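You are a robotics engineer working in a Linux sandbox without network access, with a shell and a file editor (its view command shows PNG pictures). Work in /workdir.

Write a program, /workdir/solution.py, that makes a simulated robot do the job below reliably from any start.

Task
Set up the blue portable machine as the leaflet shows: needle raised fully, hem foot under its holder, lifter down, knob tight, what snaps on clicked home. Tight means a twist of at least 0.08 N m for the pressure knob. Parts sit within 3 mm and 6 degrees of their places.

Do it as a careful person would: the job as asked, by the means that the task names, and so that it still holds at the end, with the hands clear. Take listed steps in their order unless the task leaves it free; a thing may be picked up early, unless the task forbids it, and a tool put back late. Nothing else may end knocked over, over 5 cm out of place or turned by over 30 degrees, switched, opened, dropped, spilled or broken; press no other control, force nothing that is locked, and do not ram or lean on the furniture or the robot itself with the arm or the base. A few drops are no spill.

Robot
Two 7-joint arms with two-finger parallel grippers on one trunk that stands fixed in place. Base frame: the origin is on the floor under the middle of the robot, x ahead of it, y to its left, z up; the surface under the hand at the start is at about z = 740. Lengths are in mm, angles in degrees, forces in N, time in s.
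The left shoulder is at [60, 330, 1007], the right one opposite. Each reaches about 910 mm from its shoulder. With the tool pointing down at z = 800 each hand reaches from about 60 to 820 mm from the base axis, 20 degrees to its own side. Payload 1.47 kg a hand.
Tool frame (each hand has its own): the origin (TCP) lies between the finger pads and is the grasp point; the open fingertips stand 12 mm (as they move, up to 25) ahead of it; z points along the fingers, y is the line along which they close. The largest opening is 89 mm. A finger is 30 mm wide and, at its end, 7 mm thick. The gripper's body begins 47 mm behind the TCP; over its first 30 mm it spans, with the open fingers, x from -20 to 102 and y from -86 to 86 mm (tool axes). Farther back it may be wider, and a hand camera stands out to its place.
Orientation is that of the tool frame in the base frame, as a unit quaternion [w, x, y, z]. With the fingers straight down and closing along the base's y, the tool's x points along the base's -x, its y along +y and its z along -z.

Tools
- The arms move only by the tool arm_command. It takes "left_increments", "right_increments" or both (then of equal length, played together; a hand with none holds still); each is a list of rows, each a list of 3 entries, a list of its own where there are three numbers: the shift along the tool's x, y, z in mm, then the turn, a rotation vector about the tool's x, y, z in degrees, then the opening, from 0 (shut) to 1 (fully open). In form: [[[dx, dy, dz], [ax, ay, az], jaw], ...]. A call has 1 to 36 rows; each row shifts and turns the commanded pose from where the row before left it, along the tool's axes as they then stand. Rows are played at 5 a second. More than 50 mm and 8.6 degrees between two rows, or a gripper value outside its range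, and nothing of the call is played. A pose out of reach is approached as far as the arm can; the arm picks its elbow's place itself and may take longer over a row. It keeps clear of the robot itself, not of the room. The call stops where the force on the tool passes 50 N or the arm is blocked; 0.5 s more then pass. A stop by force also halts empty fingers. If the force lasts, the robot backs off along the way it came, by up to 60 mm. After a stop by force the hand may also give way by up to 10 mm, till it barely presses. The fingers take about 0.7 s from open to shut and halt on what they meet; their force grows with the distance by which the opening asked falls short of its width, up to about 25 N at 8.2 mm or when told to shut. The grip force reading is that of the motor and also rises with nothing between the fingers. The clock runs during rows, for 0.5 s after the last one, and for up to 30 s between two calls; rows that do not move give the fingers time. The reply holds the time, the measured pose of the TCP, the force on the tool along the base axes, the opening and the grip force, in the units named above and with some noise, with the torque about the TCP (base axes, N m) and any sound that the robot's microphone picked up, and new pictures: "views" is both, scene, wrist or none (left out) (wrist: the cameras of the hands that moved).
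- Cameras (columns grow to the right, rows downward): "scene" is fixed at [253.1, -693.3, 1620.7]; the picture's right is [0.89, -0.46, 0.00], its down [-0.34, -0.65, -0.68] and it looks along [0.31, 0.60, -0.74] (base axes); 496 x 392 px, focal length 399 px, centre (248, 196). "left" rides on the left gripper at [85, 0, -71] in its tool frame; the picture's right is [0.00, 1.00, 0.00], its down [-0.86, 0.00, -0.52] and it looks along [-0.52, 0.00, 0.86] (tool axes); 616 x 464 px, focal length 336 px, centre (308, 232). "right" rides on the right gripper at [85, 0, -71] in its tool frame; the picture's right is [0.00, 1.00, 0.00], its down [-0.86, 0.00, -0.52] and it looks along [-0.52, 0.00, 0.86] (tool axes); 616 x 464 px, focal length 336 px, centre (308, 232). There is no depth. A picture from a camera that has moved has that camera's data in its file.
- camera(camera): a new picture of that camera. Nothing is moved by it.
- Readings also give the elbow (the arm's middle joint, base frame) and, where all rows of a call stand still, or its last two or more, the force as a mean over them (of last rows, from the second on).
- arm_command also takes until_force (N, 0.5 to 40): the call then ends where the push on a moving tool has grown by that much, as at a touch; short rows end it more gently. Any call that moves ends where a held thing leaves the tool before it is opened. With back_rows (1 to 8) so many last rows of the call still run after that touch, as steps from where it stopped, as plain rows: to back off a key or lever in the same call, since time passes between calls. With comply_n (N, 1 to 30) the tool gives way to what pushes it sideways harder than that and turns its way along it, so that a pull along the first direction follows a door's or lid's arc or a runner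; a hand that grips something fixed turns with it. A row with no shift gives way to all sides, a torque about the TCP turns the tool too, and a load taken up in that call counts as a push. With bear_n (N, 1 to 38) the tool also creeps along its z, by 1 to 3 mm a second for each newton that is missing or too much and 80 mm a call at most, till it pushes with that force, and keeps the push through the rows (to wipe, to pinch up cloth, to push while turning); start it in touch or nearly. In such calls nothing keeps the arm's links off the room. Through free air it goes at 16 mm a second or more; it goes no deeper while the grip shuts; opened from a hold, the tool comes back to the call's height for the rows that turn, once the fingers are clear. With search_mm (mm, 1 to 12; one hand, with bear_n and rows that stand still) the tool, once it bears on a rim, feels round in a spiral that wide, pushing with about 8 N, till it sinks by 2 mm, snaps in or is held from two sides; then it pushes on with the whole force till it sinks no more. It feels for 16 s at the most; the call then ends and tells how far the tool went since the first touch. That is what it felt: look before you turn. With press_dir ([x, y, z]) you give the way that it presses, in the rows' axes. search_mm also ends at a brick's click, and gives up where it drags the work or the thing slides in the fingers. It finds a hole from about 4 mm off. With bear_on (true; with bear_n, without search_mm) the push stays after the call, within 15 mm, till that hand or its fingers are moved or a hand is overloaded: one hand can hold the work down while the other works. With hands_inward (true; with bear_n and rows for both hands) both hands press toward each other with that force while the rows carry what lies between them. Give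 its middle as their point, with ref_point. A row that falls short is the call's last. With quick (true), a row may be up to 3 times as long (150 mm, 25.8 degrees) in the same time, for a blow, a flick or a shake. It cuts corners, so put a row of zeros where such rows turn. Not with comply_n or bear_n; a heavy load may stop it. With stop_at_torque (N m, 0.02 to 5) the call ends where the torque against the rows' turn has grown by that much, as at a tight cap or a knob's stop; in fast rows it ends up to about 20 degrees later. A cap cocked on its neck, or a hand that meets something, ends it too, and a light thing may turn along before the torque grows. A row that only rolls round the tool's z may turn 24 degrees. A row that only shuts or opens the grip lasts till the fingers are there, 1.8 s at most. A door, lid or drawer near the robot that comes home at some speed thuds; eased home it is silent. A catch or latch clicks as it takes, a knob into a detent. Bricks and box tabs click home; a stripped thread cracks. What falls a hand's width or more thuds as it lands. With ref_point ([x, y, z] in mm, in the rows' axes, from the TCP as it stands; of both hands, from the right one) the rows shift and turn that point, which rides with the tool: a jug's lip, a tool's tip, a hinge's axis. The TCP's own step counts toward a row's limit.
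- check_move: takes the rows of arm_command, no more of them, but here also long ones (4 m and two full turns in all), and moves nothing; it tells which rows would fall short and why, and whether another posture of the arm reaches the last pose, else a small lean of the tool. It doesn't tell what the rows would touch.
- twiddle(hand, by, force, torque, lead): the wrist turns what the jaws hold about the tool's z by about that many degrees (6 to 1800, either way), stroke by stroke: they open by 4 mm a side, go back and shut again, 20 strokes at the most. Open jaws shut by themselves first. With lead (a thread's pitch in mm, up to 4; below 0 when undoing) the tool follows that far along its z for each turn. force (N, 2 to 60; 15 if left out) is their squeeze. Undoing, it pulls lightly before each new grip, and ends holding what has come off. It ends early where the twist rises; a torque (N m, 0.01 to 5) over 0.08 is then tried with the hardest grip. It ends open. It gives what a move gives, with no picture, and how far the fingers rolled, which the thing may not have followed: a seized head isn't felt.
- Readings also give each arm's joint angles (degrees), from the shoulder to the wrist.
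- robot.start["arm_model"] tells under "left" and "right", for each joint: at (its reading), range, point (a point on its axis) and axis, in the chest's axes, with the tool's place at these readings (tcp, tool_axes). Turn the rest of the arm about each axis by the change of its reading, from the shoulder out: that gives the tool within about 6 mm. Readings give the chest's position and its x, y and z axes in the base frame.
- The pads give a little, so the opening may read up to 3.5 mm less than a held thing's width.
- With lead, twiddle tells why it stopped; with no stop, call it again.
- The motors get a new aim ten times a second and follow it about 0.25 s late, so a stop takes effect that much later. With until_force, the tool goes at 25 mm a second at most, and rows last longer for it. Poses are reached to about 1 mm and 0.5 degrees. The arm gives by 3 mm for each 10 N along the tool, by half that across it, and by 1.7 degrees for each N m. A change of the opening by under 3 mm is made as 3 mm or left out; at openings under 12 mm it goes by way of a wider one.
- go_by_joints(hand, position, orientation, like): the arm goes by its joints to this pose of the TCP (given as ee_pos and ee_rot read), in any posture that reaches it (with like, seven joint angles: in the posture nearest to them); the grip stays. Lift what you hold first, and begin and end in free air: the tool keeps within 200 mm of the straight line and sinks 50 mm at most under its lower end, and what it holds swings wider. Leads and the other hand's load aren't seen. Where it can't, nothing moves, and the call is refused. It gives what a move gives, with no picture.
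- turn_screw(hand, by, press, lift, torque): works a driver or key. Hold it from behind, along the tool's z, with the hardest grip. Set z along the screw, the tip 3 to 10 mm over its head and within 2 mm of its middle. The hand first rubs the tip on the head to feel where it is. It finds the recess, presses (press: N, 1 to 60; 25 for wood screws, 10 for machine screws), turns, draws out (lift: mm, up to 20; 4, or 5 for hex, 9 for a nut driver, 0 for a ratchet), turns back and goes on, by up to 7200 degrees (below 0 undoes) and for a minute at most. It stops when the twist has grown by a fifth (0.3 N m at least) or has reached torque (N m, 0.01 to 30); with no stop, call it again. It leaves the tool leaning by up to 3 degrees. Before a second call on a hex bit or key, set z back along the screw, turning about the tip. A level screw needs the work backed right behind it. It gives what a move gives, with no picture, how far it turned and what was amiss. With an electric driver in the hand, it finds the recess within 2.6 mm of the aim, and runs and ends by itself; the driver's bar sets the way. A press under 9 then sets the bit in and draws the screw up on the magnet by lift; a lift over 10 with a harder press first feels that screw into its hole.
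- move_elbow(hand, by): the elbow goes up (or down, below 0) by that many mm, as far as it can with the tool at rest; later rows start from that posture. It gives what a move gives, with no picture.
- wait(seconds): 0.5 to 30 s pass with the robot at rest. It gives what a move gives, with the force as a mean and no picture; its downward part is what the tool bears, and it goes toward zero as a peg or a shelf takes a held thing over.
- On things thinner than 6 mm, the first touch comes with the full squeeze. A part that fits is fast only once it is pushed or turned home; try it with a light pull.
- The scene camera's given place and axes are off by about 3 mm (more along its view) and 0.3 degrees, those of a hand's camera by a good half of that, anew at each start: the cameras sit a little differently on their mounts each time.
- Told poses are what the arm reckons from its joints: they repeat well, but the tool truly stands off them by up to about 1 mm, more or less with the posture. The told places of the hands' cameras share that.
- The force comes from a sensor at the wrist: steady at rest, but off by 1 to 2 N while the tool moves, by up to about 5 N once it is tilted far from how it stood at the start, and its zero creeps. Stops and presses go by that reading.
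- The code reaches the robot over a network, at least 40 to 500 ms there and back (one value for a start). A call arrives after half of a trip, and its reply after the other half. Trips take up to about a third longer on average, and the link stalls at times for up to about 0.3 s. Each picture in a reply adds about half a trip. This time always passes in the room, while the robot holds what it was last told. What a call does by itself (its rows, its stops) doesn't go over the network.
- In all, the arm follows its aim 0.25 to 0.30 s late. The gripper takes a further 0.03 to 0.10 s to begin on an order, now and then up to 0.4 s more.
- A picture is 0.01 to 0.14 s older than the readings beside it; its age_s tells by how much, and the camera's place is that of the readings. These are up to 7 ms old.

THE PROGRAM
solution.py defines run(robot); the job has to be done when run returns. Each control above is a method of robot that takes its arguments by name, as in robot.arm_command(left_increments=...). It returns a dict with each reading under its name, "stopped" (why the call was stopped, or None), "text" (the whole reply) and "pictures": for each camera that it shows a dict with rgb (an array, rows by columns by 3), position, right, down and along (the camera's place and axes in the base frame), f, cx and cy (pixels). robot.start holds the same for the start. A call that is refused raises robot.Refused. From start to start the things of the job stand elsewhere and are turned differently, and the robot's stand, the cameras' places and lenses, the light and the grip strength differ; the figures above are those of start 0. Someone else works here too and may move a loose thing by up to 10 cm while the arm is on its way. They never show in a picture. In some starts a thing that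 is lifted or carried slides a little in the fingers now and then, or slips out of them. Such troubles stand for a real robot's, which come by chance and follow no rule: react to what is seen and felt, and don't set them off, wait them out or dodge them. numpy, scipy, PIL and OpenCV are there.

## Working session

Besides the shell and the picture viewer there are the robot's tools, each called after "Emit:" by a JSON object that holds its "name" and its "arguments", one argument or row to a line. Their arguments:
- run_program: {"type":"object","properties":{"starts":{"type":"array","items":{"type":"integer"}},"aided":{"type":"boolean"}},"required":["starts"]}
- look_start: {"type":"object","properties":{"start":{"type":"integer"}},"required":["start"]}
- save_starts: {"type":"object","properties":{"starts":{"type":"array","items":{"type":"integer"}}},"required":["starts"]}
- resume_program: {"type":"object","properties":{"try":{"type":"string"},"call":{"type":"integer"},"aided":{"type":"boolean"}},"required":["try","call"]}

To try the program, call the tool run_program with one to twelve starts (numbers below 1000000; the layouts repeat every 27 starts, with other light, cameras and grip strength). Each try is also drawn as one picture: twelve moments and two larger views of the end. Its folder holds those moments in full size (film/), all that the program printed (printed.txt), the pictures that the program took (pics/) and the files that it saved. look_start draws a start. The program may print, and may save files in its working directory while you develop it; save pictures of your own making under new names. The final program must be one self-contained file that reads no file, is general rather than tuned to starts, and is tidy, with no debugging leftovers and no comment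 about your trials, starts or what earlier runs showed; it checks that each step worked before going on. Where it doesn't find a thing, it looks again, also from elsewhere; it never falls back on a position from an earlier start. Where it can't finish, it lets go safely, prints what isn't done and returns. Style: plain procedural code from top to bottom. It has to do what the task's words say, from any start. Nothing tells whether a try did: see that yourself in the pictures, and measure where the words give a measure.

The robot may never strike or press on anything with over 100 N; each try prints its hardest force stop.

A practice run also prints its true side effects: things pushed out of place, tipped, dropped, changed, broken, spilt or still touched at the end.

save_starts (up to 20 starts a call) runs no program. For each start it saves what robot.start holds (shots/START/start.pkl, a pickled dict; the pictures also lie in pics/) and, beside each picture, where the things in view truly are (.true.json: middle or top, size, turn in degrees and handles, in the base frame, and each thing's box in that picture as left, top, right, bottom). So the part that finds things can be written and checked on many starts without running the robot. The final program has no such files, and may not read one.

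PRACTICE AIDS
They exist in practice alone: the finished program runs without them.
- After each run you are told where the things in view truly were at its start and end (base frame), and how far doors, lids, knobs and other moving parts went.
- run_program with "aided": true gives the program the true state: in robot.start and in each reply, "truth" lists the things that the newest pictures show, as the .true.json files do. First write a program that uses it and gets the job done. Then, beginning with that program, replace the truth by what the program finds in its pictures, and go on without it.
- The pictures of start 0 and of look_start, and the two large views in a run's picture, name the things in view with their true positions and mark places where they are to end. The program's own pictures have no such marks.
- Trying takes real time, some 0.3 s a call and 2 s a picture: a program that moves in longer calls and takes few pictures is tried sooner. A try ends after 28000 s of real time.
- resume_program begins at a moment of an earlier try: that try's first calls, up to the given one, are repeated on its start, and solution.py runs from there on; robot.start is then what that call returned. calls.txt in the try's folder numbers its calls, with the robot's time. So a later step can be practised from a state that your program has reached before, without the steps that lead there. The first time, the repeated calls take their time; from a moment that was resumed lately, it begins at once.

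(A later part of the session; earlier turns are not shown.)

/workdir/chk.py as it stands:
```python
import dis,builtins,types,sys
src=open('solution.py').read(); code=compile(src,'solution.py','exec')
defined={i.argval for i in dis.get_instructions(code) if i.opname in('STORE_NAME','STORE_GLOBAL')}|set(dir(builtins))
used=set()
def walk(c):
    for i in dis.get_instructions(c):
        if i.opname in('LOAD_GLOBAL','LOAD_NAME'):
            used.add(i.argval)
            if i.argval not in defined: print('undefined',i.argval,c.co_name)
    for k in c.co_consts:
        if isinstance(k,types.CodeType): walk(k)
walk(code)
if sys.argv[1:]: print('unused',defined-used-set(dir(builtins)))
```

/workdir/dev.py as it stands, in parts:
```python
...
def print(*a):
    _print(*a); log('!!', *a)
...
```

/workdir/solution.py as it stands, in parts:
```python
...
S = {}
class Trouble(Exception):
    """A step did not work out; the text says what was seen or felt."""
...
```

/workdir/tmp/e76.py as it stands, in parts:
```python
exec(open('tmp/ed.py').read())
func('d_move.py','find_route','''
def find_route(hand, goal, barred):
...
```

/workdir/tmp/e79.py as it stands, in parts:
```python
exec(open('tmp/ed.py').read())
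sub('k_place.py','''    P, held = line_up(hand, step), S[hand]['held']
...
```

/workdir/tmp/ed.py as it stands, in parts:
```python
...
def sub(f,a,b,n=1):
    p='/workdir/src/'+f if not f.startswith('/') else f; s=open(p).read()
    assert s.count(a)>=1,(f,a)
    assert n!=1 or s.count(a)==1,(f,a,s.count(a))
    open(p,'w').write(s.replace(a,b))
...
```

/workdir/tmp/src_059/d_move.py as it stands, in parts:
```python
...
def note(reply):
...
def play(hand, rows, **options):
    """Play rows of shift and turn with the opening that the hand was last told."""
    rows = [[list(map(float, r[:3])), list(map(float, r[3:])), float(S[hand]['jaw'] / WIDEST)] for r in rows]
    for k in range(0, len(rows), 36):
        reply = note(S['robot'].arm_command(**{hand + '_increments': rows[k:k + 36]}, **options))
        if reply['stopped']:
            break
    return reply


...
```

```bash
cd /workdir && python3 - <<'EOF'
exec(open('tmp/ed.py').read())
sub('d_move.py','''        reply = note(S['robot'].arm_command(**{hand + '_increments': rows[k:k + 36]}, **options))
''','''        try:
            reply = note(S['robot'].arm_command(**{hand + '_increments': rows[k:k + 36]}, **options))
        except S['robot'].Refused as refusal:
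            raise Trouble('a move is refused: %s' % refusal) from refusal
''')
EOF
python3 build.py && python3 chk.py 1; cp solution.py tmp/final_a.py
```

```text
unused {'run'}
```

Emit:
{"name": "run_program", "arguments": {
  "starts": [89,90,91,92,93,94,95,96,97,98,99,100]
}}

```text
start 89: the program ran to its end; ended at 1279 s after 783 calls; force stops 0; side effects: none; picture: runs/060_start89/film.png
truly, at the start (base frame, mm): bobbin case middle [615.0, 352.0, 750.0], turned -73.0 degrees; wound bobbin middle [626.0, 282.0, 750.0], turned -73.0 degrees; bed extension middle [411.0, 34.0, 765.0], turned -44.0 degrees; rolled hem foot middle [543.0, 331.0, 758.0], turned -73.0 degrees; spool felt middle [570.0, -252.0, 754.0], turned -102.0 degrees; cotton reel middle [692.0, -277.0, 765.0], turned -102.0 degrees; spool felt middle [556.0, -315.0, 754.0], turned -102.0 degrees; cotton reel middle [679.0, -340.0, 765.0], turned -102.0 degrees; hook cover middle [483.0, 394.0, 752.0], turned 174.0 degrees; unwound bobbin middle [569.0, 264.0, 750.0], turned -73.0 degrees; pressure knob middle [681.0, 281.0, 752.0], turned -73.0 degrees; spool post middle [751.0, -289.0, 784.0], turned -102.0 degrees; spool cap middle [630.0, -264.0, 751.0], turned -102.0 degrees; spool post middle [741.0, -338.0, 784.0], turned -102.0 degrees; spool cap middle [617.0, -328.0, 751.0], turned -102.0 degrees; balance wheel middle [698.0, -189.0, 926.0], turned to -0.0 degrees (shut 0.0, open 200.0)
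truly, at the end (base frame, mm): bed extension middle [677.0, 156.0, 777.0], turned -90.0 degrees; spool felt middle [700.0, -33.0, 995.0], turned -112.0 degrees; cotton reel middle [700.0, -33.0, 1018.0], turned 177.0 degrees; spool felt middle [700.0, -86.0, 995.0], turned -22.0 degrees; cotton reel middle [700.0, -87.0, 1018.0], turned -81.0 degrees; hook cover middle [643.0, 85.0, 804.0], turned -90.0 degrees; unwound bobbin middle [693.0, -135.0, 986.0], turned -141.0 degrees; pressure knob middle [699.0, 89.0, 988.0], turned -59.0 degrees; spool post middle [699.0, -87.0, 1017.0], turned -160.0 degrees; spool cap middle [699.0, -33.0, 1047.0], turned -84.0 degrees; spool post middle [699.0, -33.0, 1017.0], turned -103.0 degrees; spool cap middle [699.0, -87.0, 1047.0], turned -83.0 degrees; balance wheel middle [698.0, -189.0, 926.0], turned to 99.2 degrees (shut 0.0, open 200.0); hook parts tray middle [635.0, 321.0, 748.0], turned -73.0 degrees; spool parts tray middle [649.0, -314.0, 748.0], turned -102.0 degrees
truly, parts that move: balance wheel turns from 0 (shut) to 200 (open) degrees: -0 at the start, -0 to 99.2 on the way, 99.2 at the end; foot lifter turns from 0 (shut) to 50 (open) degrees: 0.1 at the start, 0.1 to 50 on the way, 50 at the end; foot holder slides from 0 (shut) to 9 (open) mm: 0 at the start, 0 to 0.1 on the way, 0.1 at the end; needle rod slides from -1 (shut) to 21 (open) mm: -0 at the start, -0 to -0 on the way, -0 at the end

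start 90: the program ran to its end; ended at 1451 s after 844 calls; force stops 0; side effects: none; picture: runs/060_start90/film.png
truly, at the start (base frame, mm): bobbin case middle [578.0, 433.0, 750.0], turned -104.0 degrees; wound bobbin middle [552.0, 367.0, 750.0], turned -104.0 degrees; bed extension middle [453.0, 119.0, 765.0], turned 158.0 degrees; rolled hem foot middle [505.0, 452.0, 758.0], turned -104.0 degrees; spool felt middle [531.0, -228.0, 754.0], turned -94.0 degrees; cotton reel middle [656.0, -237.0, 765.0], turned -94.0 degrees; spool felt middle [526.0, -293.0, 754.0], turned -94.0 degrees; cotton reel middle [651.0, -302.0, 765.0], turned -94.0 degrees; hook cover middle [715.0, 449.0, 757.0], turned -140.0 degrees; unwound bobbin middle [494.0, 381.0, 750.0], turned -104.0 degrees; pressure knob middle [598.0, 338.0, 752.0], turned -104.0 degrees; spool post middle [716.0, -242.0, 784.0], turned -94.0 degrees; spool cap middle [593.0, -233.0, 751.0], turned -94.0 degrees; spool post middle [712.0, -292.0, 784.0], turned -94.0 degrees; spool cap middle [588.0, -297.0, 751.0], turned -94.0 degrees; balance wheel middle [698.0, -139.0, 926.0], turned to -0.0 degrees (shut 0.0, open 200.0)
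truly, at the end (base frame, mm): bed extension middle [676.0, 206.0, 777.0], turned -90.0 degrees; rolled hem foot middle [689.0, 136.0, 805.0], turned -90.0 degrees; cotton reel middle [699.0, 16.0, 1018.0], turned -93.0 degrees; cotton reel middle [700.0, -37.0, 1018.0], turned -73.0 degrees; hook cover middle [642.0, 135.0, 804.0], turned -90.0 degrees; unwound bobbin middle [693.0, -85.0, 986.0], turned -114.0 degrees; pressure knob middle [698.0, 139.0, 988.0], turned -136.0 degrees; spool cap middle [699.0, 17.0, 1047.0], turned -60.0 degrees; spool cap middle [699.0, -37.0, 1047.0], turned -58.0 degrees; balance wheel middle [698.0, -139.0, 926.0], turned to 98.3 degrees (shut 0.0, open 200.0); hook parts tray middle [580.0, 396.0, 748.0], turned -104.0 degrees; spool parts tray middle [616.0, -280.0, 748.0], turned -95.0 degrees; foot holder middle [699.0, 135.0, 832.0], slid to 9.0 (shut 0.0, open 9.0); foot lifter middle [677.0, 73.0, 855.0], turned to 49.9 degrees (shut 0.0, open 50.0)
truly, parts that move: balance wheel turns from 0 (shut) to 200 (open) degrees: -0 at the start, -0 to 98.3 on the way, 98.3 at the end; foot lifter turns from 0 (shut) to 50 (open) degrees: 0.1 at the start, 0.1 to 49.9 on the way, 49.9 at the end; needle rod slides from -1 (shut) to 21 (open) mm: -0 at the start, -0 to -0 on the way, -0 at the end; foot holder slides from 0 (shut) to 9 (open) mm: 0.1 at the start, 0.1 to 9 on the way, 9 at the end
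Trying again: stopped in row 3 (right hand): the held thing left the tool; the commanded pose is now the measured one

start 91: the program ran to its end; ended at 1259 s after 800 calls; force stops 0; side effects: none; picture: runs/060_start91/film.png
truly, at the start (base frame, mm): bobbin case middle [549.0, 313.0, 750.0], turned -83.0 degrees; wound bobbin middle [547.0, 243.0, 750.0], turned -83.0 degrees; bed extension middle [427.0, -97.0, 765.0], turned -177.0 degrees; rolled hem foot middle [473.0, 305.0, 758.0], turned -83.0 degrees; spool felt middle [586.0, -315.0, 754.0], turned -105.0 degrees; cotton reel middle [706.0, -348.0, 765.0], turned -105.0 degrees; spool felt middle [569.0, -377.0, 754.0], turned -105.0 degrees; cotton reel middle [689.0, -410.0, 765.0], turned -105.0 degrees; hook cover middle [827.0, 82.0, 746.0], turned -67.0 degrees; unwound bobbin middle [488.0, 235.0, 750.0], turned -83.0 degrees; pressure knob middle [601.0, 232.0, 752.0], turned -83.0 degrees; spool post middle [764.0, -364.0, 784.0], turned -105.0 degrees; spool cap middle [646.0, -331.0, 751.0], turned -105.0 degrees; spool post middle [751.0, -412.0, 784.0], turned -105.0 degrees; spool cap middle [628.0, -394.0, 751.0], turned -105.0 degrees; foot lifter middle [611.0, -27.0, 890.0], turned to 0.1 degrees (shut 0.0, open 50.0)
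truly, at the end (base frame, mm): bed extension middle [627.0, 106.0, 777.0], turned -90.0 degrees; rolled hem foot middle [640.0, 36.0, 805.0], turned -90.0 degrees; spool felt middle [648.0, -83.0, 995.0], turned -139.0 degrees; cotton reel middle [649.0, -82.0, 1018.0], turned 164.0 degrees; spool felt middle [648.0, -137.0, 995.0], turned -112.0 degrees; cotton reel middle [650.0, -137.0, 1018.0], turned -70.0 degrees; hook cover middle [593.0, 35.0, 804.0], turned -90.0 degrees; unwound bobbin middle [643.0, -185.0, 986.0], turned -73.0 degrees; pressure knob middle [649.0, 39.0, 988.0], turned -96.0 degrees; spool post middle [649.0, -137.0, 1017.0], turned -94.0 degrees; spool cap middle [649.0, -137.0, 1047.0], turned -88.0 degrees; spool post middle [649.0, -83.0, 1017.0], turned -102.0 degrees; spool cap middle [649.0, -83.0, 1047.0], turned -77.0 degrees; balance wheel middle [648.0, -240.0, 926.0], turned to 98.8 degrees (shut 0.0, open 200.0); hook parts tray middle [563.0, 280.0, 748.0], turned -83.0 degrees; portable machine middle [626.0, -46.0, 866.0], turned -90.0 degrees
truly, parts that move: foot lifter turns from 0 (shut) to 50 (open) degrees: 0.1 at the start, 0.1 to 49.9 on the way, 49.9 at the end; balance wheel turns from 0 (shut) to 200 (open) degrees: -0 at the start, -0 to 98.8 on the way, 98.8 at the end; needle rod slides from -1 (shut) to 21 (open) mm: -0 at the start, -0 to -0 on the way, -0 at the end; foot holder slides from 0 (shut) to 9 (open) mm: 0 at the start, 0 to 0.1 on the way, 0.1 at the end

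start 92: the program ran to its end; ended at 1187 s after 798 calls; force stops 0; side effects: none; picture: runs/060_start92/film.png
truly, at the start (base frame, mm): bobbin case middle [573.0, 311.0, 750.0], turned -78.0 degrees; wound bobbin middle [578.0, 240.0, 750.0], turned -78.0 degrees; bed extension middle [443.0, -145.0, 765.0], turned -17.0 degrees; rolled hem foot middle [499.0, 296.0, 758.0], turned -78.0 degrees; spool felt middle [538.0, -335.0, 754.0], turned -119.0 degrees; cotton reel middle [647.0, -395.0, 765.0], turned -119.0 degrees; spool felt middle [506.0, -392.0, 754.0], turned -119.0 degrees; cotton reel middle [616.0, -452.0, 765.0], turned -119.0 degrees; hook cover middle [411.0, 365.0, 746.0], turned -83.0 degrees; unwound bobbin middle [519.0, 228.0, 750.0], turned -78.0 degrees; pressure knob middle [632.0, 235.0, 752.0], turned -78.0 degrees; spool post middle [700.0, -424.0, 784.0], turned -119.0 degrees; spool cap middle [592.0, -365.0, 751.0], turned -119.0 degrees; spool post middle [676.0, -467.0, 784.0], turned -119.0 degrees; spool cap middle [561.0, -422.0, 751.0], turned -119.0 degrees; balance wheel middle [648.0, -239.0, 926.0], turned to -0.0 degrees (shut 0.0, open 200.0)
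truly, at the end (base frame, mm): bed extension middle [626.0, 106.0, 777.0], turned -90.0 degrees; rolled hem foot middle [639.0, 36.0, 805.0], turned -90.0 degrees; spool felt middle [649.0, -83.0, 995.0], turned -106.0 degrees; cotton reel middle [649.0, -83.0, 1018.0], turned 170.0 degrees; spool felt middle [649.0, -137.0, 995.0], turned -31.0 degrees; cotton reel middle [650.0, -137.0, 1018.0], turned -80.0 degrees; hook cover middle [592.0, 35.0, 804.0], turned -90.0 degrees; unwound bobbin middle [643.0, -185.0, 986.0], turned -78.0 degrees; pressure knob middle [649.0, 39.0, 988.0], turned -125.0 degrees; spool post middle [649.0, -137.0, 1017.0], turned -89.0 degrees; spool cap middle [649.0, -83.0, 1047.0], turned -80.0 degrees; spool post middle [649.0, -83.0, 1017.0], turned -84.0 degrees; spool cap middle [649.0, -137.0, 1047.0], turned -48.0 degrees; balance wheel middle [648.0, -239.0, 926.0], turned to 98.2 degrees (shut 0.0, open 200.0); hook parts tray middle [590.0, 279.0, 748.0], turned -78.0 degrees; portable machine middle [626.0, -46.0, 866.0], turned -90.0 degrees
truly, parts that move: balance wheel turns from 0 (shut) to 200 (open) degrees: -0 at the start, -0 to 98.2 on the way, 98.2 at the end; foot lifter turns from 0 (shut) to 50 (open) degrees: 0.1 at the start, 0.1 to 50 on the way, 50 at the end; needle rod slides from -1 (shut) to 21 (open) mm: -0 at the start, -0 to -0 on the way, -0 at the end; foot holder slides from 0 (shut) to 9 (open) mm: 0 at the start, 0 to 0.1 on the way, 0.1 at the end

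start 93: the program ran to its end; ended at 1521 s after 842 calls; force stops 0; side effects: none; picture: runs/060_start93/film.png
truly, at the start (base frame, mm): bobbin case middle [600.0, 289.0, 750.0], turned -88.0 degrees; wound bobbin middle [592.0, 218.0, 750.0], turned -88.0 degrees; bed extension middle [445.0, -29.0, 765.0], turned 114.0 degrees; rolled hem foot middle [524.0, 287.0, 758.0], turned -88.0 degrees; spool felt middle [600.0, -366.0, 754.0], turned -92.0 degrees; cotton reel middle [725.0, -371.0, 765.0], turned -92.0 degrees; spool felt middle [597.0, -431.0, 754.0], turned -92.0 degrees; cotton reel middle [722.0, -436.0, 765.0], turned -92.0 degrees; hook cover middle [423.0, 200.0, 746.0], turned -123.0 degrees; unwound bobbin middle [532.0, 216.0, 750.0], turned -88.0 degrees; pressure knob middle [645.0, 203.0, 752.0], turned -88.0 degrees; spool post middle [785.0, -373.0, 784.0], turned -92.0 degrees; spool cap middle [662.0, -368.0, 751.0], turned -92.0 degrees; spool post middle [783.0, -423.0, 784.0], turned -92.0 degrees; spool cap middle [659.0, -433.0, 751.0], turned -92.0 degrees; foot lifter middle [611.0, -27.0, 890.0], turned to 0.1 degrees (shut 0.0, open 50.0)
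truly, at the end (base frame, mm): bed extension middle [627.0, 106.0, 777.0], turned -90.0 degrees; rolled hem foot middle [640.0, 35.0, 805.0], turned -90.0 degrees; spool felt middle [649.0, -83.0, 995.0], turned -91.0 degrees; cotton reel middle [648.0, -82.0, 1018.0], turned -105.0 degrees; spool felt middle [649.0, -137.0, 995.0], turned -49.0 degrees; cotton reel middle [649.0, -137.0, 1018.0], turned -55.0 degrees; hook cover middle [593.0, 35.0, 804.0], turned -90.0 degrees; unwound bobbin middle [642.0, -185.0, 986.0], turned -153.0 degrees; pressure knob middle [649.0, 39.0, 988.0], turned -71.0 degrees; spool post middle [648.0, -137.0, 1017.0], turned -79.0 degrees; spool cap middle [648.0, -137.0, 1047.0], turned -71.0 degrees; spool post middle [649.0, -83.0, 1017.0], turned -80.0 degrees; balance wheel middle [647.0, -240.0, 926.0], turned to 99.4 degrees (shut 0.0, open 200.0); portable machine middle [626.0, -46.0, 866.0], turned -90.0 degrees; hook parts tray middle [611.0, 254.0, 748.0], turned -88.0 degrees; foot lifter middle [627.0, -27.0, 855.0], turned to 49.9 degrees (shut 0.0, open 50.0)
truly, parts that move: foot lifter turns from 0 (shut) to 50 (open) degrees: 0.1 at the start, 0.1 to 49.9 on the way, 49.9 at the end; balance wheel turns from 0 (shut) to 200 (open) degrees: -0 at the start, -0 to 99.4 on the way, 99.4 at the end; needle rod slides from -1 (shut) to 21 (open) mm: -0 at the start, -0 to -0 on the way, -0 at the end; foot holder slides from 0 (shut) to 9 (open) mm: 0 at the start, 0 to 0.1 on the way, 0.1 at the end

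start 94: the program ran to its end; ended at 1320 s after 822 calls; force stops 0; side effects: none; picture: runs/060_start94/film.png
truly, at the start (base frame, mm): bobbin case middle [666.0, 360.0, 750.0], turned -93.0 degrees; wound bobbin middle [653.0, 290.0, 750.0], turned -93.0 degrees; bed extension middle [472.0, 3.0, 765.0], turned -73.0 degrees; rolled hem foot middle [591.0, 365.0, 758.0], turned -93.0 degrees; spool felt middle [542.0, -288.0, 754.0], turned -77.0 degrees; cotton reel middle [664.0, -260.0, 765.0], turned -77.0 degrees; spool felt middle [557.0, -352.0, 754.0], turned -77.0 degrees; cotton reel middle [678.0, -323.0, 765.0], turned -77.0 degrees; hook cover middle [544.0, 273.0, 756.0], turned 84.0 degrees; unwound bobbin middle [593.0, 294.0, 750.0], turned -93.0 degrees; pressure knob middle [704.0, 271.0, 752.0], turned -93.0 degrees; spool post middle [722.0, -246.0, 784.0], turned -77.0 degrees; spool cap middle [602.0, -274.0, 751.0], turned -77.0 degrees; spool post middle [733.0, -295.0, 784.0], turned -77.0 degrees; spool cap middle [617.0, -338.0, 751.0], turned -77.0 degrees; balance wheel middle [698.0, -190.0, 926.0], turned to -0.0 degrees (shut 0.0, open 200.0)
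truly, at the end (base frame, mm): bed extension middle [677.0, 156.0, 777.0], turned -90.0 degrees; rolled hem foot middle [690.0, 85.0, 805.0], turned -88.0 degrees; cotton reel middle [699.0, -32.0, 1018.0], turned -84.0 degrees; cotton reel middle [700.0, -87.0, 1018.0], turned -56.0 degrees; hook cover middle [643.0, 85.0, 804.0], turned -90.0 degrees; unwound bobbin middle [693.0, -135.0, 986.0], turned -110.0 degrees; pressure knob middle [699.0, 89.0, 988.0], turned -78.0 degrees; spool cap middle [699.0, -87.0, 1047.0], turned -50.0 degrees; spool cap middle [699.0, -33.0, 1047.0], turned -50.0 degrees; balance wheel middle [698.0, -190.0, 926.0], turned to 99.7 degrees (shut 0.0, open 200.0); spool parts tray middle [640.0, -311.0, 748.0], turned -77.0 degrees
truly, parts that move: balance wheel turns from 0 (shut) to 200 (open) degrees: -0 at the start, -0 to 99.7 on the way, 99.7 at the end; foot lifter turns from 0 (shut) to 50 (open) degrees: 0.1 at the start, 0.1 to 49.9 on the way, 49.9 at the end; needle rod slides from -1 (shut) to 21 (open) mm: -0 at the start, -0 to -0 on the way, -0 at the end; foot holder slides from 0 (shut) to 9 (open) mm: 0.1 at the start, 0.1 to 0.1 on the way, 0.1 at the end

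start 95: the program ran to its end; ended at 1218 s after 815 calls; force stops 0; side effects: none; picture: runs/060_start95/film.png
truly, at the start (base frame, mm): bobbin case middle [651.0, 357.0, 750.0], turned -94.0 degrees; wound bobbin middle [637.0, 288.0, 750.0], turned -94.0 degrees; bed extension middle [860.0, 41.0, 765.0], turned 27.0 degrees; rolled hem foot middle [576.0, 363.0, 758.0], turned -94.0 degrees; spool felt middle [598.0, -303.0, 754.0], turned -90.0 degrees; cotton reel middle [723.0, -303.0, 765.0], turned -90.0 degrees; spool felt middle [598.0, -368.0, 754.0], turned -90.0 degrees; cotton reel middle [723.0, -368.0, 765.0], turned -90.0 degrees; hook cover middle [433.0, 210.0, 746.0], turned -164.0 degrees; unwound bobbin middle [577.0, 292.0, 750.0], turned -94.0 degrees; pressure knob middle [687.0, 268.0, 752.0], turned -94.0 degrees; spool post middle [783.0, -303.0, 784.0], turned -90.0 degrees; spool cap middle [660.0, -303.0, 751.0], turned -90.0 degrees; spool post middle [783.0, -353.0, 784.0], turned -90.0 degrees; spool cap middle [660.0, -368.0, 751.0], turned -90.0 degrees; foot lifter middle [661.0, 24.0, 890.0], turned to 0.1 degrees (shut 0.0, open 50.0)
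truly, at the end (base frame, mm): bed extension middle [676.0, 156.0, 777.0], turned -90.0 degrees; rolled hem foot middle [689.0, 86.0, 805.0], turned -90.0 degrees; spool felt middle [700.0, -87.0, 995.0], turned -87.0 degrees; cotton reel middle [699.0, -32.0, 1018.0], turned 177.0 degrees; spool felt middle [700.0, -32.0, 995.0], turned -86.0 degrees; cotton reel middle [700.0, -86.0, 1018.0], turned -66.0 degrees; hook cover middle [643.0, 85.0, 804.0], turned -90.0 degrees; unwound bobbin middle [693.0, -135.0, 986.0], turned -155.0 degrees; pressure knob middle [699.0, 89.0, 988.0], turned -79.0 degrees; spool cap middle [699.0, -87.0, 1047.0], turned -72.0 degrees; spool cap middle [699.0, -33.0, 1047.0], turned -60.0 degrees; balance wheel middle [698.0, -189.0, 926.0], turned to 99.8 degrees (shut 0.0, open 200.0); hook parts tray middle [659.0, 322.0, 748.0], turned -94.0 degrees
truly, parts that move: foot lifter turns from 0 (shut) to 50 (open) degrees: 0.1 at the start, 0.1 to 50 on the way, 50 at the end; balance wheel turns from 0 (shut) to 200 (open) degrees: -0 at the start, -0 to 99.9 on the way, 99.8 at the end; needle rod slides from -1 (shut) to 21 (open) mm: -0 at the start, -0 to 20 on the way, 20 at the end; foot holder slides from 0 (shut) to 9 (open) mm: 0 at the start, 0 to 0.1 on the way, 0.1 at the end

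start 96: the program ran to its end; ended at 1290 s after 841 calls; force stops 0; side effects: none; picture: runs/060_start96/film.png
truly, at the start (base frame, mm): bobbin case middle [512.0, 459.0, 750.0], turned -79.0 degrees; wound bobbin middle [516.0, 389.0, 750.0], turned -79.0 degrees; bed extension middle [443.0, 188.0, 765.0], turned 142.0 degrees; rolled hem foot middle [438.0, 446.0, 758.0], turned -79.0 degrees; spool felt middle [477.0, -171.0, 754.0], turned -82.0 degrees; cotton reel middle [601.0, -155.0, 765.0], turned -82.0 degrees; spool felt middle [485.0, -236.0, 754.0], turned -82.0 degrees; cotton reel middle [609.0, -219.0, 765.0], turned -82.0 degrees; hook cover middle [637.0, 476.0, 757.0], turned -161.0 degrees; unwound bobbin middle [457.0, 378.0, 750.0], turned -79.0 degrees; pressure knob middle [570.0, 382.0, 752.0], turned -79.0 degrees; spool post middle [660.0, -147.0, 784.0], turned -82.0 degrees; spool cap middle [538.0, -163.0, 751.0], turned -82.0 degrees; spool post middle [667.0, -197.0, 784.0], turned -82.0 degrees; spool cap middle [547.0, -228.0, 751.0], turned -82.0 degrees; balance wheel middle [648.0, -90.0, 926.0], turned to -0.0 degrees (shut 0.0, open 200.0)
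truly, at the end (base frame, mm): bed extension middle [626.0, 256.0, 777.0], turned -90.0 degrees; rolled hem foot middle [640.0, 186.0, 805.0], turned -89.0 degrees; cotton reel middle [650.0, 68.0, 1018.0], turned -11.0 degrees; cotton reel middle [650.0, 14.0, 1018.0], turned -38.0 degrees; hook cover middle [593.0, 185.0, 804.0], turned -90.0 degrees; unwound bobbin middle [643.0, -35.0, 986.0], turned -180.0 degrees; pressure knob middle [649.0, 189.0, 988.0], turned -125.0 degrees; spool cap middle [649.0, 67.0, 1047.0], turned -60.0 degrees; spool cap middle [649.0, 13.0, 1047.0], turned -102.0 degrees; balance wheel middle [648.0, -89.0, 926.0], turned to 99.5 degrees (shut 0.0, open 200.0); foot lifter middle [627.0, 123.0, 855.0], turned to 49.9 degrees (shut 0.0, open 50.0); hook parts tray middle [529.0, 427.0, 748.0], turned -79.0 degrees; spool parts tray middle [572.0, -204.0, 748.0], turned -82.0 degrees; portable machine middle [626.0, 104.0, 866.0], turned -90.0 degrees
truly, parts that move: balance wheel turns from 0 (shut) to 200 (open) degrees: -0 at the start, -0 to 99.5 on the way, 99.5 at the end; foot lifter turns from 0 (shut) to 50 (open) degrees: 0.1 at the start, 0.1 to 49.9 on the way, 49.9 at the end; needle rod slides from -1 (shut) to 21 (open) mm: -0 at the start, -0 to -0 on the way, -0 at the end; foot holder slides from 0 (shut) to 9 (open) mm: 0.1 at the start, 0.1 to 0.1 on the way, 0.1 at the end

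start 97: the program ran to its end; ended at 1270 s after 848 calls; force stops 0; side effects: none; picture: runs/060_start97/film.png
truly, at the start (base frame, mm): bobbin case middle [608.0, 327.0, 750.0], turned -74.0 degrees; wound bobbin middle [618.0, 257.0, 750.0], turned -74.0 degrees; bed extension middle [502.0, -144.0, 765.0], turned 127.0 degrees; rolled hem foot middle [535.0, 307.0, 758.0], turned -74.0 degrees; spool felt middle [496.0, -294.0, 754.0], turned -103.0 degrees; cotton reel middle [618.0, -323.0, 765.0], turned -103.0 degrees; spool felt middle [481.0, -357.0, 754.0], turned -103.0 degrees; cotton reel middle [603.0, -386.0, 765.0], turned -103.0 degrees; hook cover middle [490.0, 33.0, 746.0], turned 96.0 degrees; unwound bobbin middle [560.0, 240.0, 750.0], turned -74.0 degrees; pressure knob middle [672.0, 254.0, 752.0], turned -74.0 degrees; spool post middle [676.0, -336.0, 784.0], turned -103.0 degrees; spool cap middle [557.0, -308.0, 751.0], turned -103.0 degrees; spool post middle [665.0, -385.0, 784.0], turned -103.0 degrees; spool cap middle [542.0, -372.0, 751.0], turned -103.0 degrees; foot lifter middle [661.0, -26.0, 890.0], turned to 0.1 degrees (shut 0.0, open 50.0)
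truly, at the end (base frame, mm): bed extension middle [676.0, 106.0, 777.0], turned -90.0 degrees; rolled hem foot middle [689.0, 36.0, 805.0], turned -89.0 degrees; cotton reel middle [699.0, -83.0, 1018.0], turned -82.0 degrees; cotton reel middle [700.0, -136.0, 1018.0], turned -48.0 degrees; hook cover middle [643.0, 35.0, 804.0], turned -90.0 degrees; unwound bobbin middle [693.0, -185.0, 986.0], turned -135.0 degrees; pressure knob middle [699.0, 39.0, 988.0], turned -62.0 degrees; spool cap middle [699.0, -137.0, 1047.0], turned -77.0 degrees; spool cap middle [699.0, -83.0, 1047.0], turned -48.0 degrees; balance wheel middle [698.0, -239.0, 926.0], turned to 101.7 degrees (shut 0.0, open 200.0); spool parts tray middle [573.0, -359.0, 748.0], turned -103.0 degrees; hook parts tray middle [627.0, 296.0, 748.0], turned -74.0 degrees; portable machine middle [676.0, -46.0, 866.0], turned -90.0 degrees
truly, parts that move: foot lifter turns from 0 (shut) to 50 (open) degrees: 0.1 at the start, 0.1 to 49.9 on the way, 49.9 at the end; balance wheel turns from 0 (shut) to 200 (open) degrees: -0 at the start, -0 to 101.8 on the way, 101.7 at the end; needle rod slides from -1 (shut) to 21 (open) mm: -0 at the start, -0 to -0 on the way, -0 at the end; foot holder slides from 0 (shut) to 9 (open) mm: 0 at the start, 0 to 9 on the way, 9 at the end
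Trying again: the yellow reel does not stay where it was seen
Trying again: the yellow reel is not where it was seen

start 98: the program ran to its end; ended at 1559 s after 870 calls; force stops 0; side effects: none; picture: runs/060_start98/film.png
truly, at the start (base frame, mm): bobbin case middle [559.0, 367.0, 750.0], turned -102.0 degrees; wound bobbin middle [535.0, 300.0, 750.0], turned -102.0 degrees; bed extension middle [489.0, -32.0, 765.0], turned -126.0 degrees; rolled hem foot middle [485.0, 383.0, 758.0], turned -102.0 degrees; spool felt middle [576.0, -249.0, 754.0], turned -93.0 degrees; cotton reel middle [701.0, -254.0, 765.0], turned -93.0 degrees; spool felt middle [573.0, -314.0, 754.0], turned -93.0 degrees; cotton reel middle [698.0, -319.0, 765.0], turned -93.0 degrees; hook cover middle [664.0, 277.0, 756.0], turned 48.0 degrees; unwound bobbin middle [476.0, 312.0, 750.0], turned -102.0 degrees; pressure knob middle [582.0, 273.0, 752.0], turned -102.0 degrees; spool cap middle [638.0, -251.0, 751.0], turned -93.0 degrees; spool post middle [759.0, -307.0, 784.0], turned -93.0 degrees; spool cap middle [635.0, -316.0, 751.0], turned -93.0 degrees; foot lifter middle [661.0, 23.0, 890.0], turned to 0.1 degrees (shut 0.0, open 50.0); needle rod middle [687.0, 84.0, 846.0], slid to -0.0 (shut -1.0, open 21.0)
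truly, at the end (base frame, mm): bed extension middle [676.0, 156.0, 777.0], turned -90.0 degrees; rolled hem foot middle [689.0, 86.0, 805.0], turned -90.0 degrees; cotton reel middle [701.0, -32.0, 1018.0], turned 170.0 degrees; cotton reel middle [701.0, -87.0, 1018.0], turned -74.0 degrees; hook cover middle [643.0, 85.0, 804.0], turned -90.0 degrees; unwound bobbin middle [694.0, -135.0, 986.0], turned -180.0 degrees; pressure knob middle [699.0, 89.0, 988.0], turned -131.0 degrees; spool cap middle [700.0, -33.0, 1047.0], turned -76.0 degrees; spool cap middle [700.0, -87.0, 1047.0], turned -74.0 degrees; balance wheel middle [700.0, -189.0, 926.0], turned to 100.9 degrees (shut 0.0, open 200.0); hook parts tray middle [562.0, 331.0, 748.0], turned -102.0 degrees; spool parts tray middle [664.0, -298.0, 748.0], turned -93.0 degrees
truly, parts that move: foot lifter turns from 0 (shut) to 50 (open) degrees: 0.1 at the start, 0.1 to 49.9 on the way, 49.9 at the end; needle rod slides from -1 (shut) to 21 (open) mm: -0 at the start, -0 to -0 on the way, -0 at the end; balance wheel turns from 0 (shut) to 200 (open) degrees: -0 at the start, -0 to 101.9 on the way, 100.9 at the end; foot holder slides from 0 (shut) to 9 (open) mm: 0 at the start, 0 to 9 on the way, 9 at the end

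start 99: the program ran to its end; ended at 13 s after 13 calls; force stops 0; side effects: none; picture: runs/060_start99/film.png
truly, at the start (base frame, mm): bobbin case middle [661.0, 230.0, 750.0], turned -89.0 degrees; wound bobbin middle [652.0, 160.0, 750.0], turned -89.0 degrees; bed extension middle [508.0, -218.0, 765.0], turned -119.0 degrees; rolled hem foot middle [585.0, 230.0, 758.0], turned -89.0 degrees; spool felt middle [625.0, -394.0, 754.0], turned -75.0 degrees; cotton reel middle [746.0, -363.0, 765.0], turned -75.0 degrees; spool felt middle [642.0, -457.0, 754.0], turned -75.0 degrees; cotton reel middle [763.0, -426.0, 765.0], turned -75.0 degrees; hook cover middle [595.0, 351.0, 746.0], turned -165.0 degrees; unwound bobbin middle [592.0, 159.0, 750.0], turned -89.0 degrees; pressure knob middle [704.0, 144.0, 752.0], turned -89.0 degrees; spool post middle [804.0, -348.0, 784.0], turned -75.0 degrees; spool cap middle [685.0, -379.0, 751.0], turned -75.0 degrees; spool post middle [817.0, -396.0, 784.0], turned -75.0 degrees; spool cap middle [702.0, -441.0, 751.0], turned -75.0 degrees; foot lifter middle [661.0, -77.0, 890.0], turned to 0.1 degrees (shut 0.0, open 50.0)
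truly, at the end (base frame, mm): bobbin case middle [661.0, 230.0, 750.0], turned -89.0 degrees; wound bobbin middle [652.0, 160.0, 750.0], turned -89.0 degrees; bed extension middle [508.0, -218.0, 765.0], turned -119.0 degrees; rolled hem foot middle [585.0, 230.0, 758.0], turned -89.0 degrees; spool felt middle [625.0, -394.0, 754.0], turned -75.0 degrees; cotton reel middle [746.0, -363.0, 765.0], turned -75.0 degrees; spool felt middle [642.0, -457.0, 754.0], turned -75.0 degrees; cotton reel middle [763.0, -426.0, 765.0], turned -75.0 degrees; hook cover middle [595.0, 351.0, 746.0], turned -165.0 degrees; unwound bobbin middle [592.0, 159.0, 750.0], turned -89.0 degrees; pressure knob middle [704.0, 144.0, 752.0], turned -89.0 degrees; spool post middle [804.0, -348.0, 784.0], turned -75.0 degrees; spool cap middle [685.0, -379.0, 751.0], turned -75.0 degrees; spool post middle [817.0, -396.0, 784.0], turned -75.0 degrees; spool cap middle [702.0, -441.0, 751.0], turned -75.0 degrees
truly, parts that move: foot lifter turns from 0 (shut) to 50 (open) degrees: 0.1 at the start, 0.1 to 0.1 on the way, 0.1 at the end
Giving up: the left camera does not show its own fingers clearly. Not done: bobbin case, wound bobbin, hook cover, bed extension, empty bobbin, pressure knob, left spool post, right spool post, left felt, right felt, red reel, yellow reel, left spool cap, right spool cap, needle, hem foot, lifter.

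start 100: the program ran to its end; ended at 1250 s after 850 calls; force stops 0; side effects: none; picture: runs/060_start100/film.png
truly, at the start (base frame, mm): bobbin case middle [499.0, 366.0, 750.0], turned -108.0 degrees; wound bobbin middle [469.0, 302.0, 750.0], turned -108.0 degrees; bed extension middle [458.0, -63.0, 765.0], turned -80.0 degrees; rolled hem foot middle [428.0, 390.0, 758.0], turned -108.0 degrees; spool felt middle [561.0, -351.0, 754.0], turned -69.0 degrees; cotton reel middle [678.0, -307.0, 765.0], turned -69.0 degrees; spool felt middle [584.0, -412.0, 754.0], turned -69.0 degrees; cotton reel middle [701.0, -368.0, 765.0], turned -69.0 degrees; hook cover middle [611.0, 308.0, 757.0], turned 150.0 degrees; unwound bobbin middle [411.0, 321.0, 750.0], turned -108.0 degrees; pressure knob middle [513.0, 270.0, 752.0], turned -108.0 degrees; spool post middle [734.0, -286.0, 784.0], turned -69.0 degrees; spool cap middle [619.0, -329.0, 751.0], turned -69.0 degrees; spool post middle [752.0, -333.0, 784.0], turned -69.0 degrees; spool cap middle [642.0, -390.0, 751.0], turned -69.0 degrees; brass bush middle [505.0, -677.0, 749.0], turned -90.0 degrees
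truly, at the end (base frame, mm): bed extension middle [634.0, 154.0, 777.0], turned -92.0 degrees; rolled hem foot middle [646.0, 85.0, 805.0], turned -91.0 degrees; cotton reel middle [653.0, -34.0, 1018.0], turned -85.0 degrees; cotton reel middle [651.0, -88.0, 1018.0], turned -45.0 degrees; hook cover middle [599.0, 85.0, 804.0], turned -91.0 degrees; unwound bobbin middle [643.0, -137.0, 986.0], turned 152.0 degrees; pressure knob middle [655.0, 87.0, 988.0], turned -127.0 degrees; spool cap middle [650.0, -89.0, 1047.0], turned -48.0 degrees; spool cap middle [652.0, -35.0, 1047.0], turned -40.0 degrees; balance wheel middle [646.0, -191.0, 926.0], turned to 98.5 degrees (shut 0.0, open 200.0); hook parts tray middle [498.0, 330.0, 748.0], turned -108.0 degrees; foot holder middle [656.0, 83.0, 832.0], slid to 9.0 (shut 0.0, open 9.0); foot lifter middle [631.0, 22.0, 855.0], turned to 49.9 degrees (shut 0.0, open 50.0); portable machine middle [630.0, 3.0, 866.0], turned -92.0 degrees; spool parts tray middle [661.0, -362.0, 748.0], turned -69.0 degrees
truly, parts that move: balance wheel turns from 0 (shut) to 200 (open) degrees: -0 at the start, -0 to 99.1 on the way, 98.5 at the end; foot lifter turns from 0 (shut) to 50 (open) degrees: 0.1 at the start, 0.1 to 49.9 on the way, 49.9 at the end; needle rod slides from -1 (shut) to 21 (open) mm: -0 at the start, -0 to -0 on the way, -0 at the end; foot holder slides from 0 (shut) to 9 (open) mm: 0 at the start, 0 to 9 on the way, 9 at the end
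Trying again: the wound bobbin does not stay where it was seen
Trying again: the wound bobbin is not where it was seen
```

```bash
cd /workdir && cat src/f_camera.py; ls runs/060_start99/pics; cat src/c_edges.py | sed -n 40,104p
```

```text
# ---------------------------------------------------------------- the hand cameras

MOUNT = pose((85, 0, -70.8), np.array([[0, 1, 0], [-0.856, 0, -0.517], [-0.517, 0, 0.856]]).T)
OPEN_FINGERS = np.vstack([line(np.multiply(a, (1, s, 1)), np.multiply(b, (1, s, 1)), n) for s in (1, -1) for a, b, n in (
    ((-11.2, 44.35, 10.95), (11.2, 44.35, 10.95), 14), ((-14.15, 44.35, 7), (-14.15, 44.35, -22), 20),
    ((14.72, 52.28, 8.8), (14.72, 52.28, -1.2), 8), ((14.12, 46.85, 12.16), (14.12, 51.78, 12.16), 8),
    ((14.72, 53.2, -8), (14.72, 53.2, -23), 10))])


def veil(pic, corners):
    """Mark the outline of these points as hiding what lies behind."""
    hull = cv2.convexHull(np.clip(project(pic, corners), -9999, 9999).round().astype(np.int32))
    cv2.fillConvexPoly(pic['hidden'], hull, 1)
    cv2.polylines(pic['hidden'], [hull], True, 1, 5)


def corners_of(x0, x1, y0, y1, z0, z1):
    return np.array([(x, y, z) for x in (x0, x1) for y in (y0, y1) for z in (z0, z1)], float)


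def colour_cast(pic):
    """How far the camera's tones are off, judged by the wooden table."""
    tones = pic['tone'][::4, ::4].reshape(-1, 3)
    wood = (np.abs(tones[:, 0] - 0.3) < 0.22) & (np.abs(tones[:, 1] + 0.45) < 0.25)
    return np.median(tones[wood], 0) - vec(0.27, -0.37, 0) if wood.mean() > 0.05 else np.zeros(3)


def develop(raw, mount, cast, width):
    """A picture with its camera's true pose, the tool's pose, its tones and a mask of the fingers."""
    axes = Rotation.from_matrix(np.array([raw['right'], raw['down'], raw['along']]).T).as_matrix()
    told = pose(raw['position'], axes)
    rgb = np.ascontiguousarray(raw['rgb'][..., :3], np.uint8)
    pic = dict(rgb=rgb, soft=cv2.GaussianBlur(rgb.astype(np.float32), (0, 0), 0.7), f=raw['f'],
               centre=vec(raw['cx'], raw['cy']) - 0.5, T=told @ nudge(mount), tool=told @ inv(MOUNT),
               hidden=np.zeros(rgb.shape[:2], np.uint8))
    r, g, b = np.moveaxis(pic['soft'] + 4, -1, 0)
    pic['tone'] = (np.log(np.dstack([r / g, b / g, (r + g + b) / 335])) - cast).astype(np.float32)
    w, tip = width / 2, tip_depth(width)
    for side in (1, -1):
        for y0, y1, z0, z1 in ((w, w + 8, tip - 40, tip), (w + 2, w + 11, tip - 40, tip - 14), (w - 2, w + 60, tip - 62, tip - 38)):
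            veil(pic, at(pic['tool'], corners_of(-15.5, 15.5, side * y0, side * y1, z0, z1)))
    return pic


def look(hand):
    play(hand, [np.zeros(6)])
    return develop(S['robot'].camera(camera=hand)['pictures'][hand], S[hand]['mount'], S[hand]['cast'], S[hand]['width'])


def edge_support(pic, models, blur=1.0):
    """For each of many placed models, how much of it lies on edges of the picture (0 to 1)."""
    image = np.log(cv2.GaussianBlur(pic['soft'], (0, 0), blur) + 20)
    uv, along, normal = across(pic, models)
    cross = np.linalg.norm(sample(image, uv + blur * normal) - sample(image, uv - blur * normal), axis=-1)
    length = np.linalg.norm(sample(image, uv + blur * along) - sample(image, uv - blur * along), axis=-1)
    return np.mean(np.tanh(np.maximum(cross - length, 0) / 0.2) * shows(pic, models[..., :3]), -1)


def mount_error(pic):
    """How the camera truly sits on the hand, from the outline of the open fingers; None if they are not clear."""
    pic = dict(pic, T=MOUNT, hidden=0 * pic['hidden'])

    def fingers(x):
        return placed(MOUNT @ inv(MOUNT @ nudge(x)), OPEN_FINGERS)

    grid = [vec(a, b, c, 0, 0, 0) for a in range(-4, 5) for b in range(-4, 5) for c in range(-6, 7, 2)]
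    first = grid[np.argmax(edge_support(pic, np.array([fingers(x) for x in grid]), 1.5))]
    x, share = fit_edges([pic], lambda x: [fingers(x)], [2, 2, 3, 0.17, 0.17, 0.17], start=first)
    return x if share > 0.85 else None

000_left.json
000_left.png
000_right.json
000_right.png
000_scene.json
000_scene.png
005_left.json
005_left.png
008_left.json
008_left.png
011_left.json
011_left.png
015_left.json
015_left.png


def outline(corners, gap=3.0):
    ends = zip(corners, list(corners[1:]) + [corners[0]])
    return np.vstack([line(a, b, max(1, int(np.linalg.norm(np.subtract(a, b)) / gap))) for a, b in ends])


def rectangle(x0, x1, y0, y1, z, gap=3.0):
    return outline([(x0, y0, z), (x1, y0, z), (x1, y1, z), (x0, y1, z)], gap)


def placed(T, model):
    return np.hstack([at(T, model[:, :3]), model[:, 3:] @ T[:3, :3].T])


def across(pic, model):
    """Pixels of a model's points, and the picture's directions along and across the edge."""
    uv = project(pic, model[..., :3])
    along = project(pic, model[..., :3] + 0.1 * model[..., 3:]) - uv
    along /= np.linalg.norm(along, axis=-1, keepdims=True) + 1e-9
    return uv, along, along[..., ::-1] * (-1, 1)


def nearest_edges(pic, model, reach):
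    """For each model point the best edge within reach (pixels): its place, normal and strength."""
    uv, along, normal = across(pic, model)
    s = np.arange(-reach - 1, reach + 1.01, 0.25)
    grid = uv[:, None] + normal[:, None] * s[:, None]
    profile = sum(sample(pic['soft'], grid + k * along[:, None], cv2.INTER_CUBIC) for k in (-1, 0, 1)) / 3
    step = np.linalg.norm(profile[:, 4:] - profile[:, :-4], axis=2)
    s = s[2:-2]
    peak = (step[:, 1:-1] >= step[:, :-2]) & (step[:, 1:-1] >= step[:, 2:])
    score = peak * np.sqrt(step[:, 1:-1]) * np.exp(-0.5 * (s[1:-1] / reach) ** 2)
    rows, i = np.arange(len(uv)), score.argmax(1) + 1
    a, b, c = step[rows, i - 1], step[rows, i], step[rows, i + 1]
    offset = s[i] + np.clip(0.125 * (a - c) / np.minimum(a - 2 * b + c, -1e-6), -0.25, 0.25)
    shade = np.linalg.norm(profile[rows, i + 2], axis=1)
    return uv + normal * offset[:, None], normal, (score.max(1) > 0) * b / np.sqrt(shade + 30)


def fit_edges(pics, models, spread, reaches=(4, 2.5, 1.5), start=None):
    """Fit parameters, each expected within its spread of zero, so that models(x) lie on the pictures' edges.

    Gives the parameters and the share of the visible model points that found their edge."""
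    spread = np.array(spread, float)
    x = np.zeros(len(spread)) if start is None else np.array(start, float)
    for reach in reaches:
        found, visible = [], 0
        for pic, model in zip(pics, models(x)):
            uv, normal, strength = nearest_edges(pic, model, reach)
            seen = shows(pic, model[:, :3])
            found.append((uv, normal, seen & (strength > 0.35)))
            visible += seen.sum()

        def misses(x):
            return np.concatenate([np.sum((project(pic, model[ok, :3]) - uv[ok]) * normal[ok], 1)
                                   for pic, model, (uv, normal, ok) in zip(pics, models(x), found)])

        for _ in range(3):
            miss = misses(x)
            J = np.array([(misses(x + d * 0.01) - miss) / 0.01 for d in np.eye(len(x))]).T
            weight = 1 / (1 + (miss / max(0.4, reach / 4)) ** 2)
            x = x - np.linalg.solve(J.T * weight @ J + np.diag(spread ** -2.0), J.T @ (weight * miss) + x / spread ** 2)
    return x, np.sum(np.abs(misses(x)) < 0.8) / max(visible, 12)
```

```bash
cd /workdir && python3 - <<'EOF'
import cv2,glob,numpy as np
fs=sorted(glob.glob('runs/060_start99/pics/*left.png'))
print(fs)
ims=[cv2.imread(f) for f in fs[:4]]
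cv2.imwrite('tmp/o.png',np.vstack([np.hstack(ims[:2]),np.hstack(ims[2:4])]))
EOF
```

```text
['runs/060_start99/pics/000_left.png', 'runs/060_start99/pics/005_left.png', 'runs/060_start99/pics/008_left.png', 'runs/060_start99/pics/011_left.png', 'runs/060_start99/pics/015_left.png']
```

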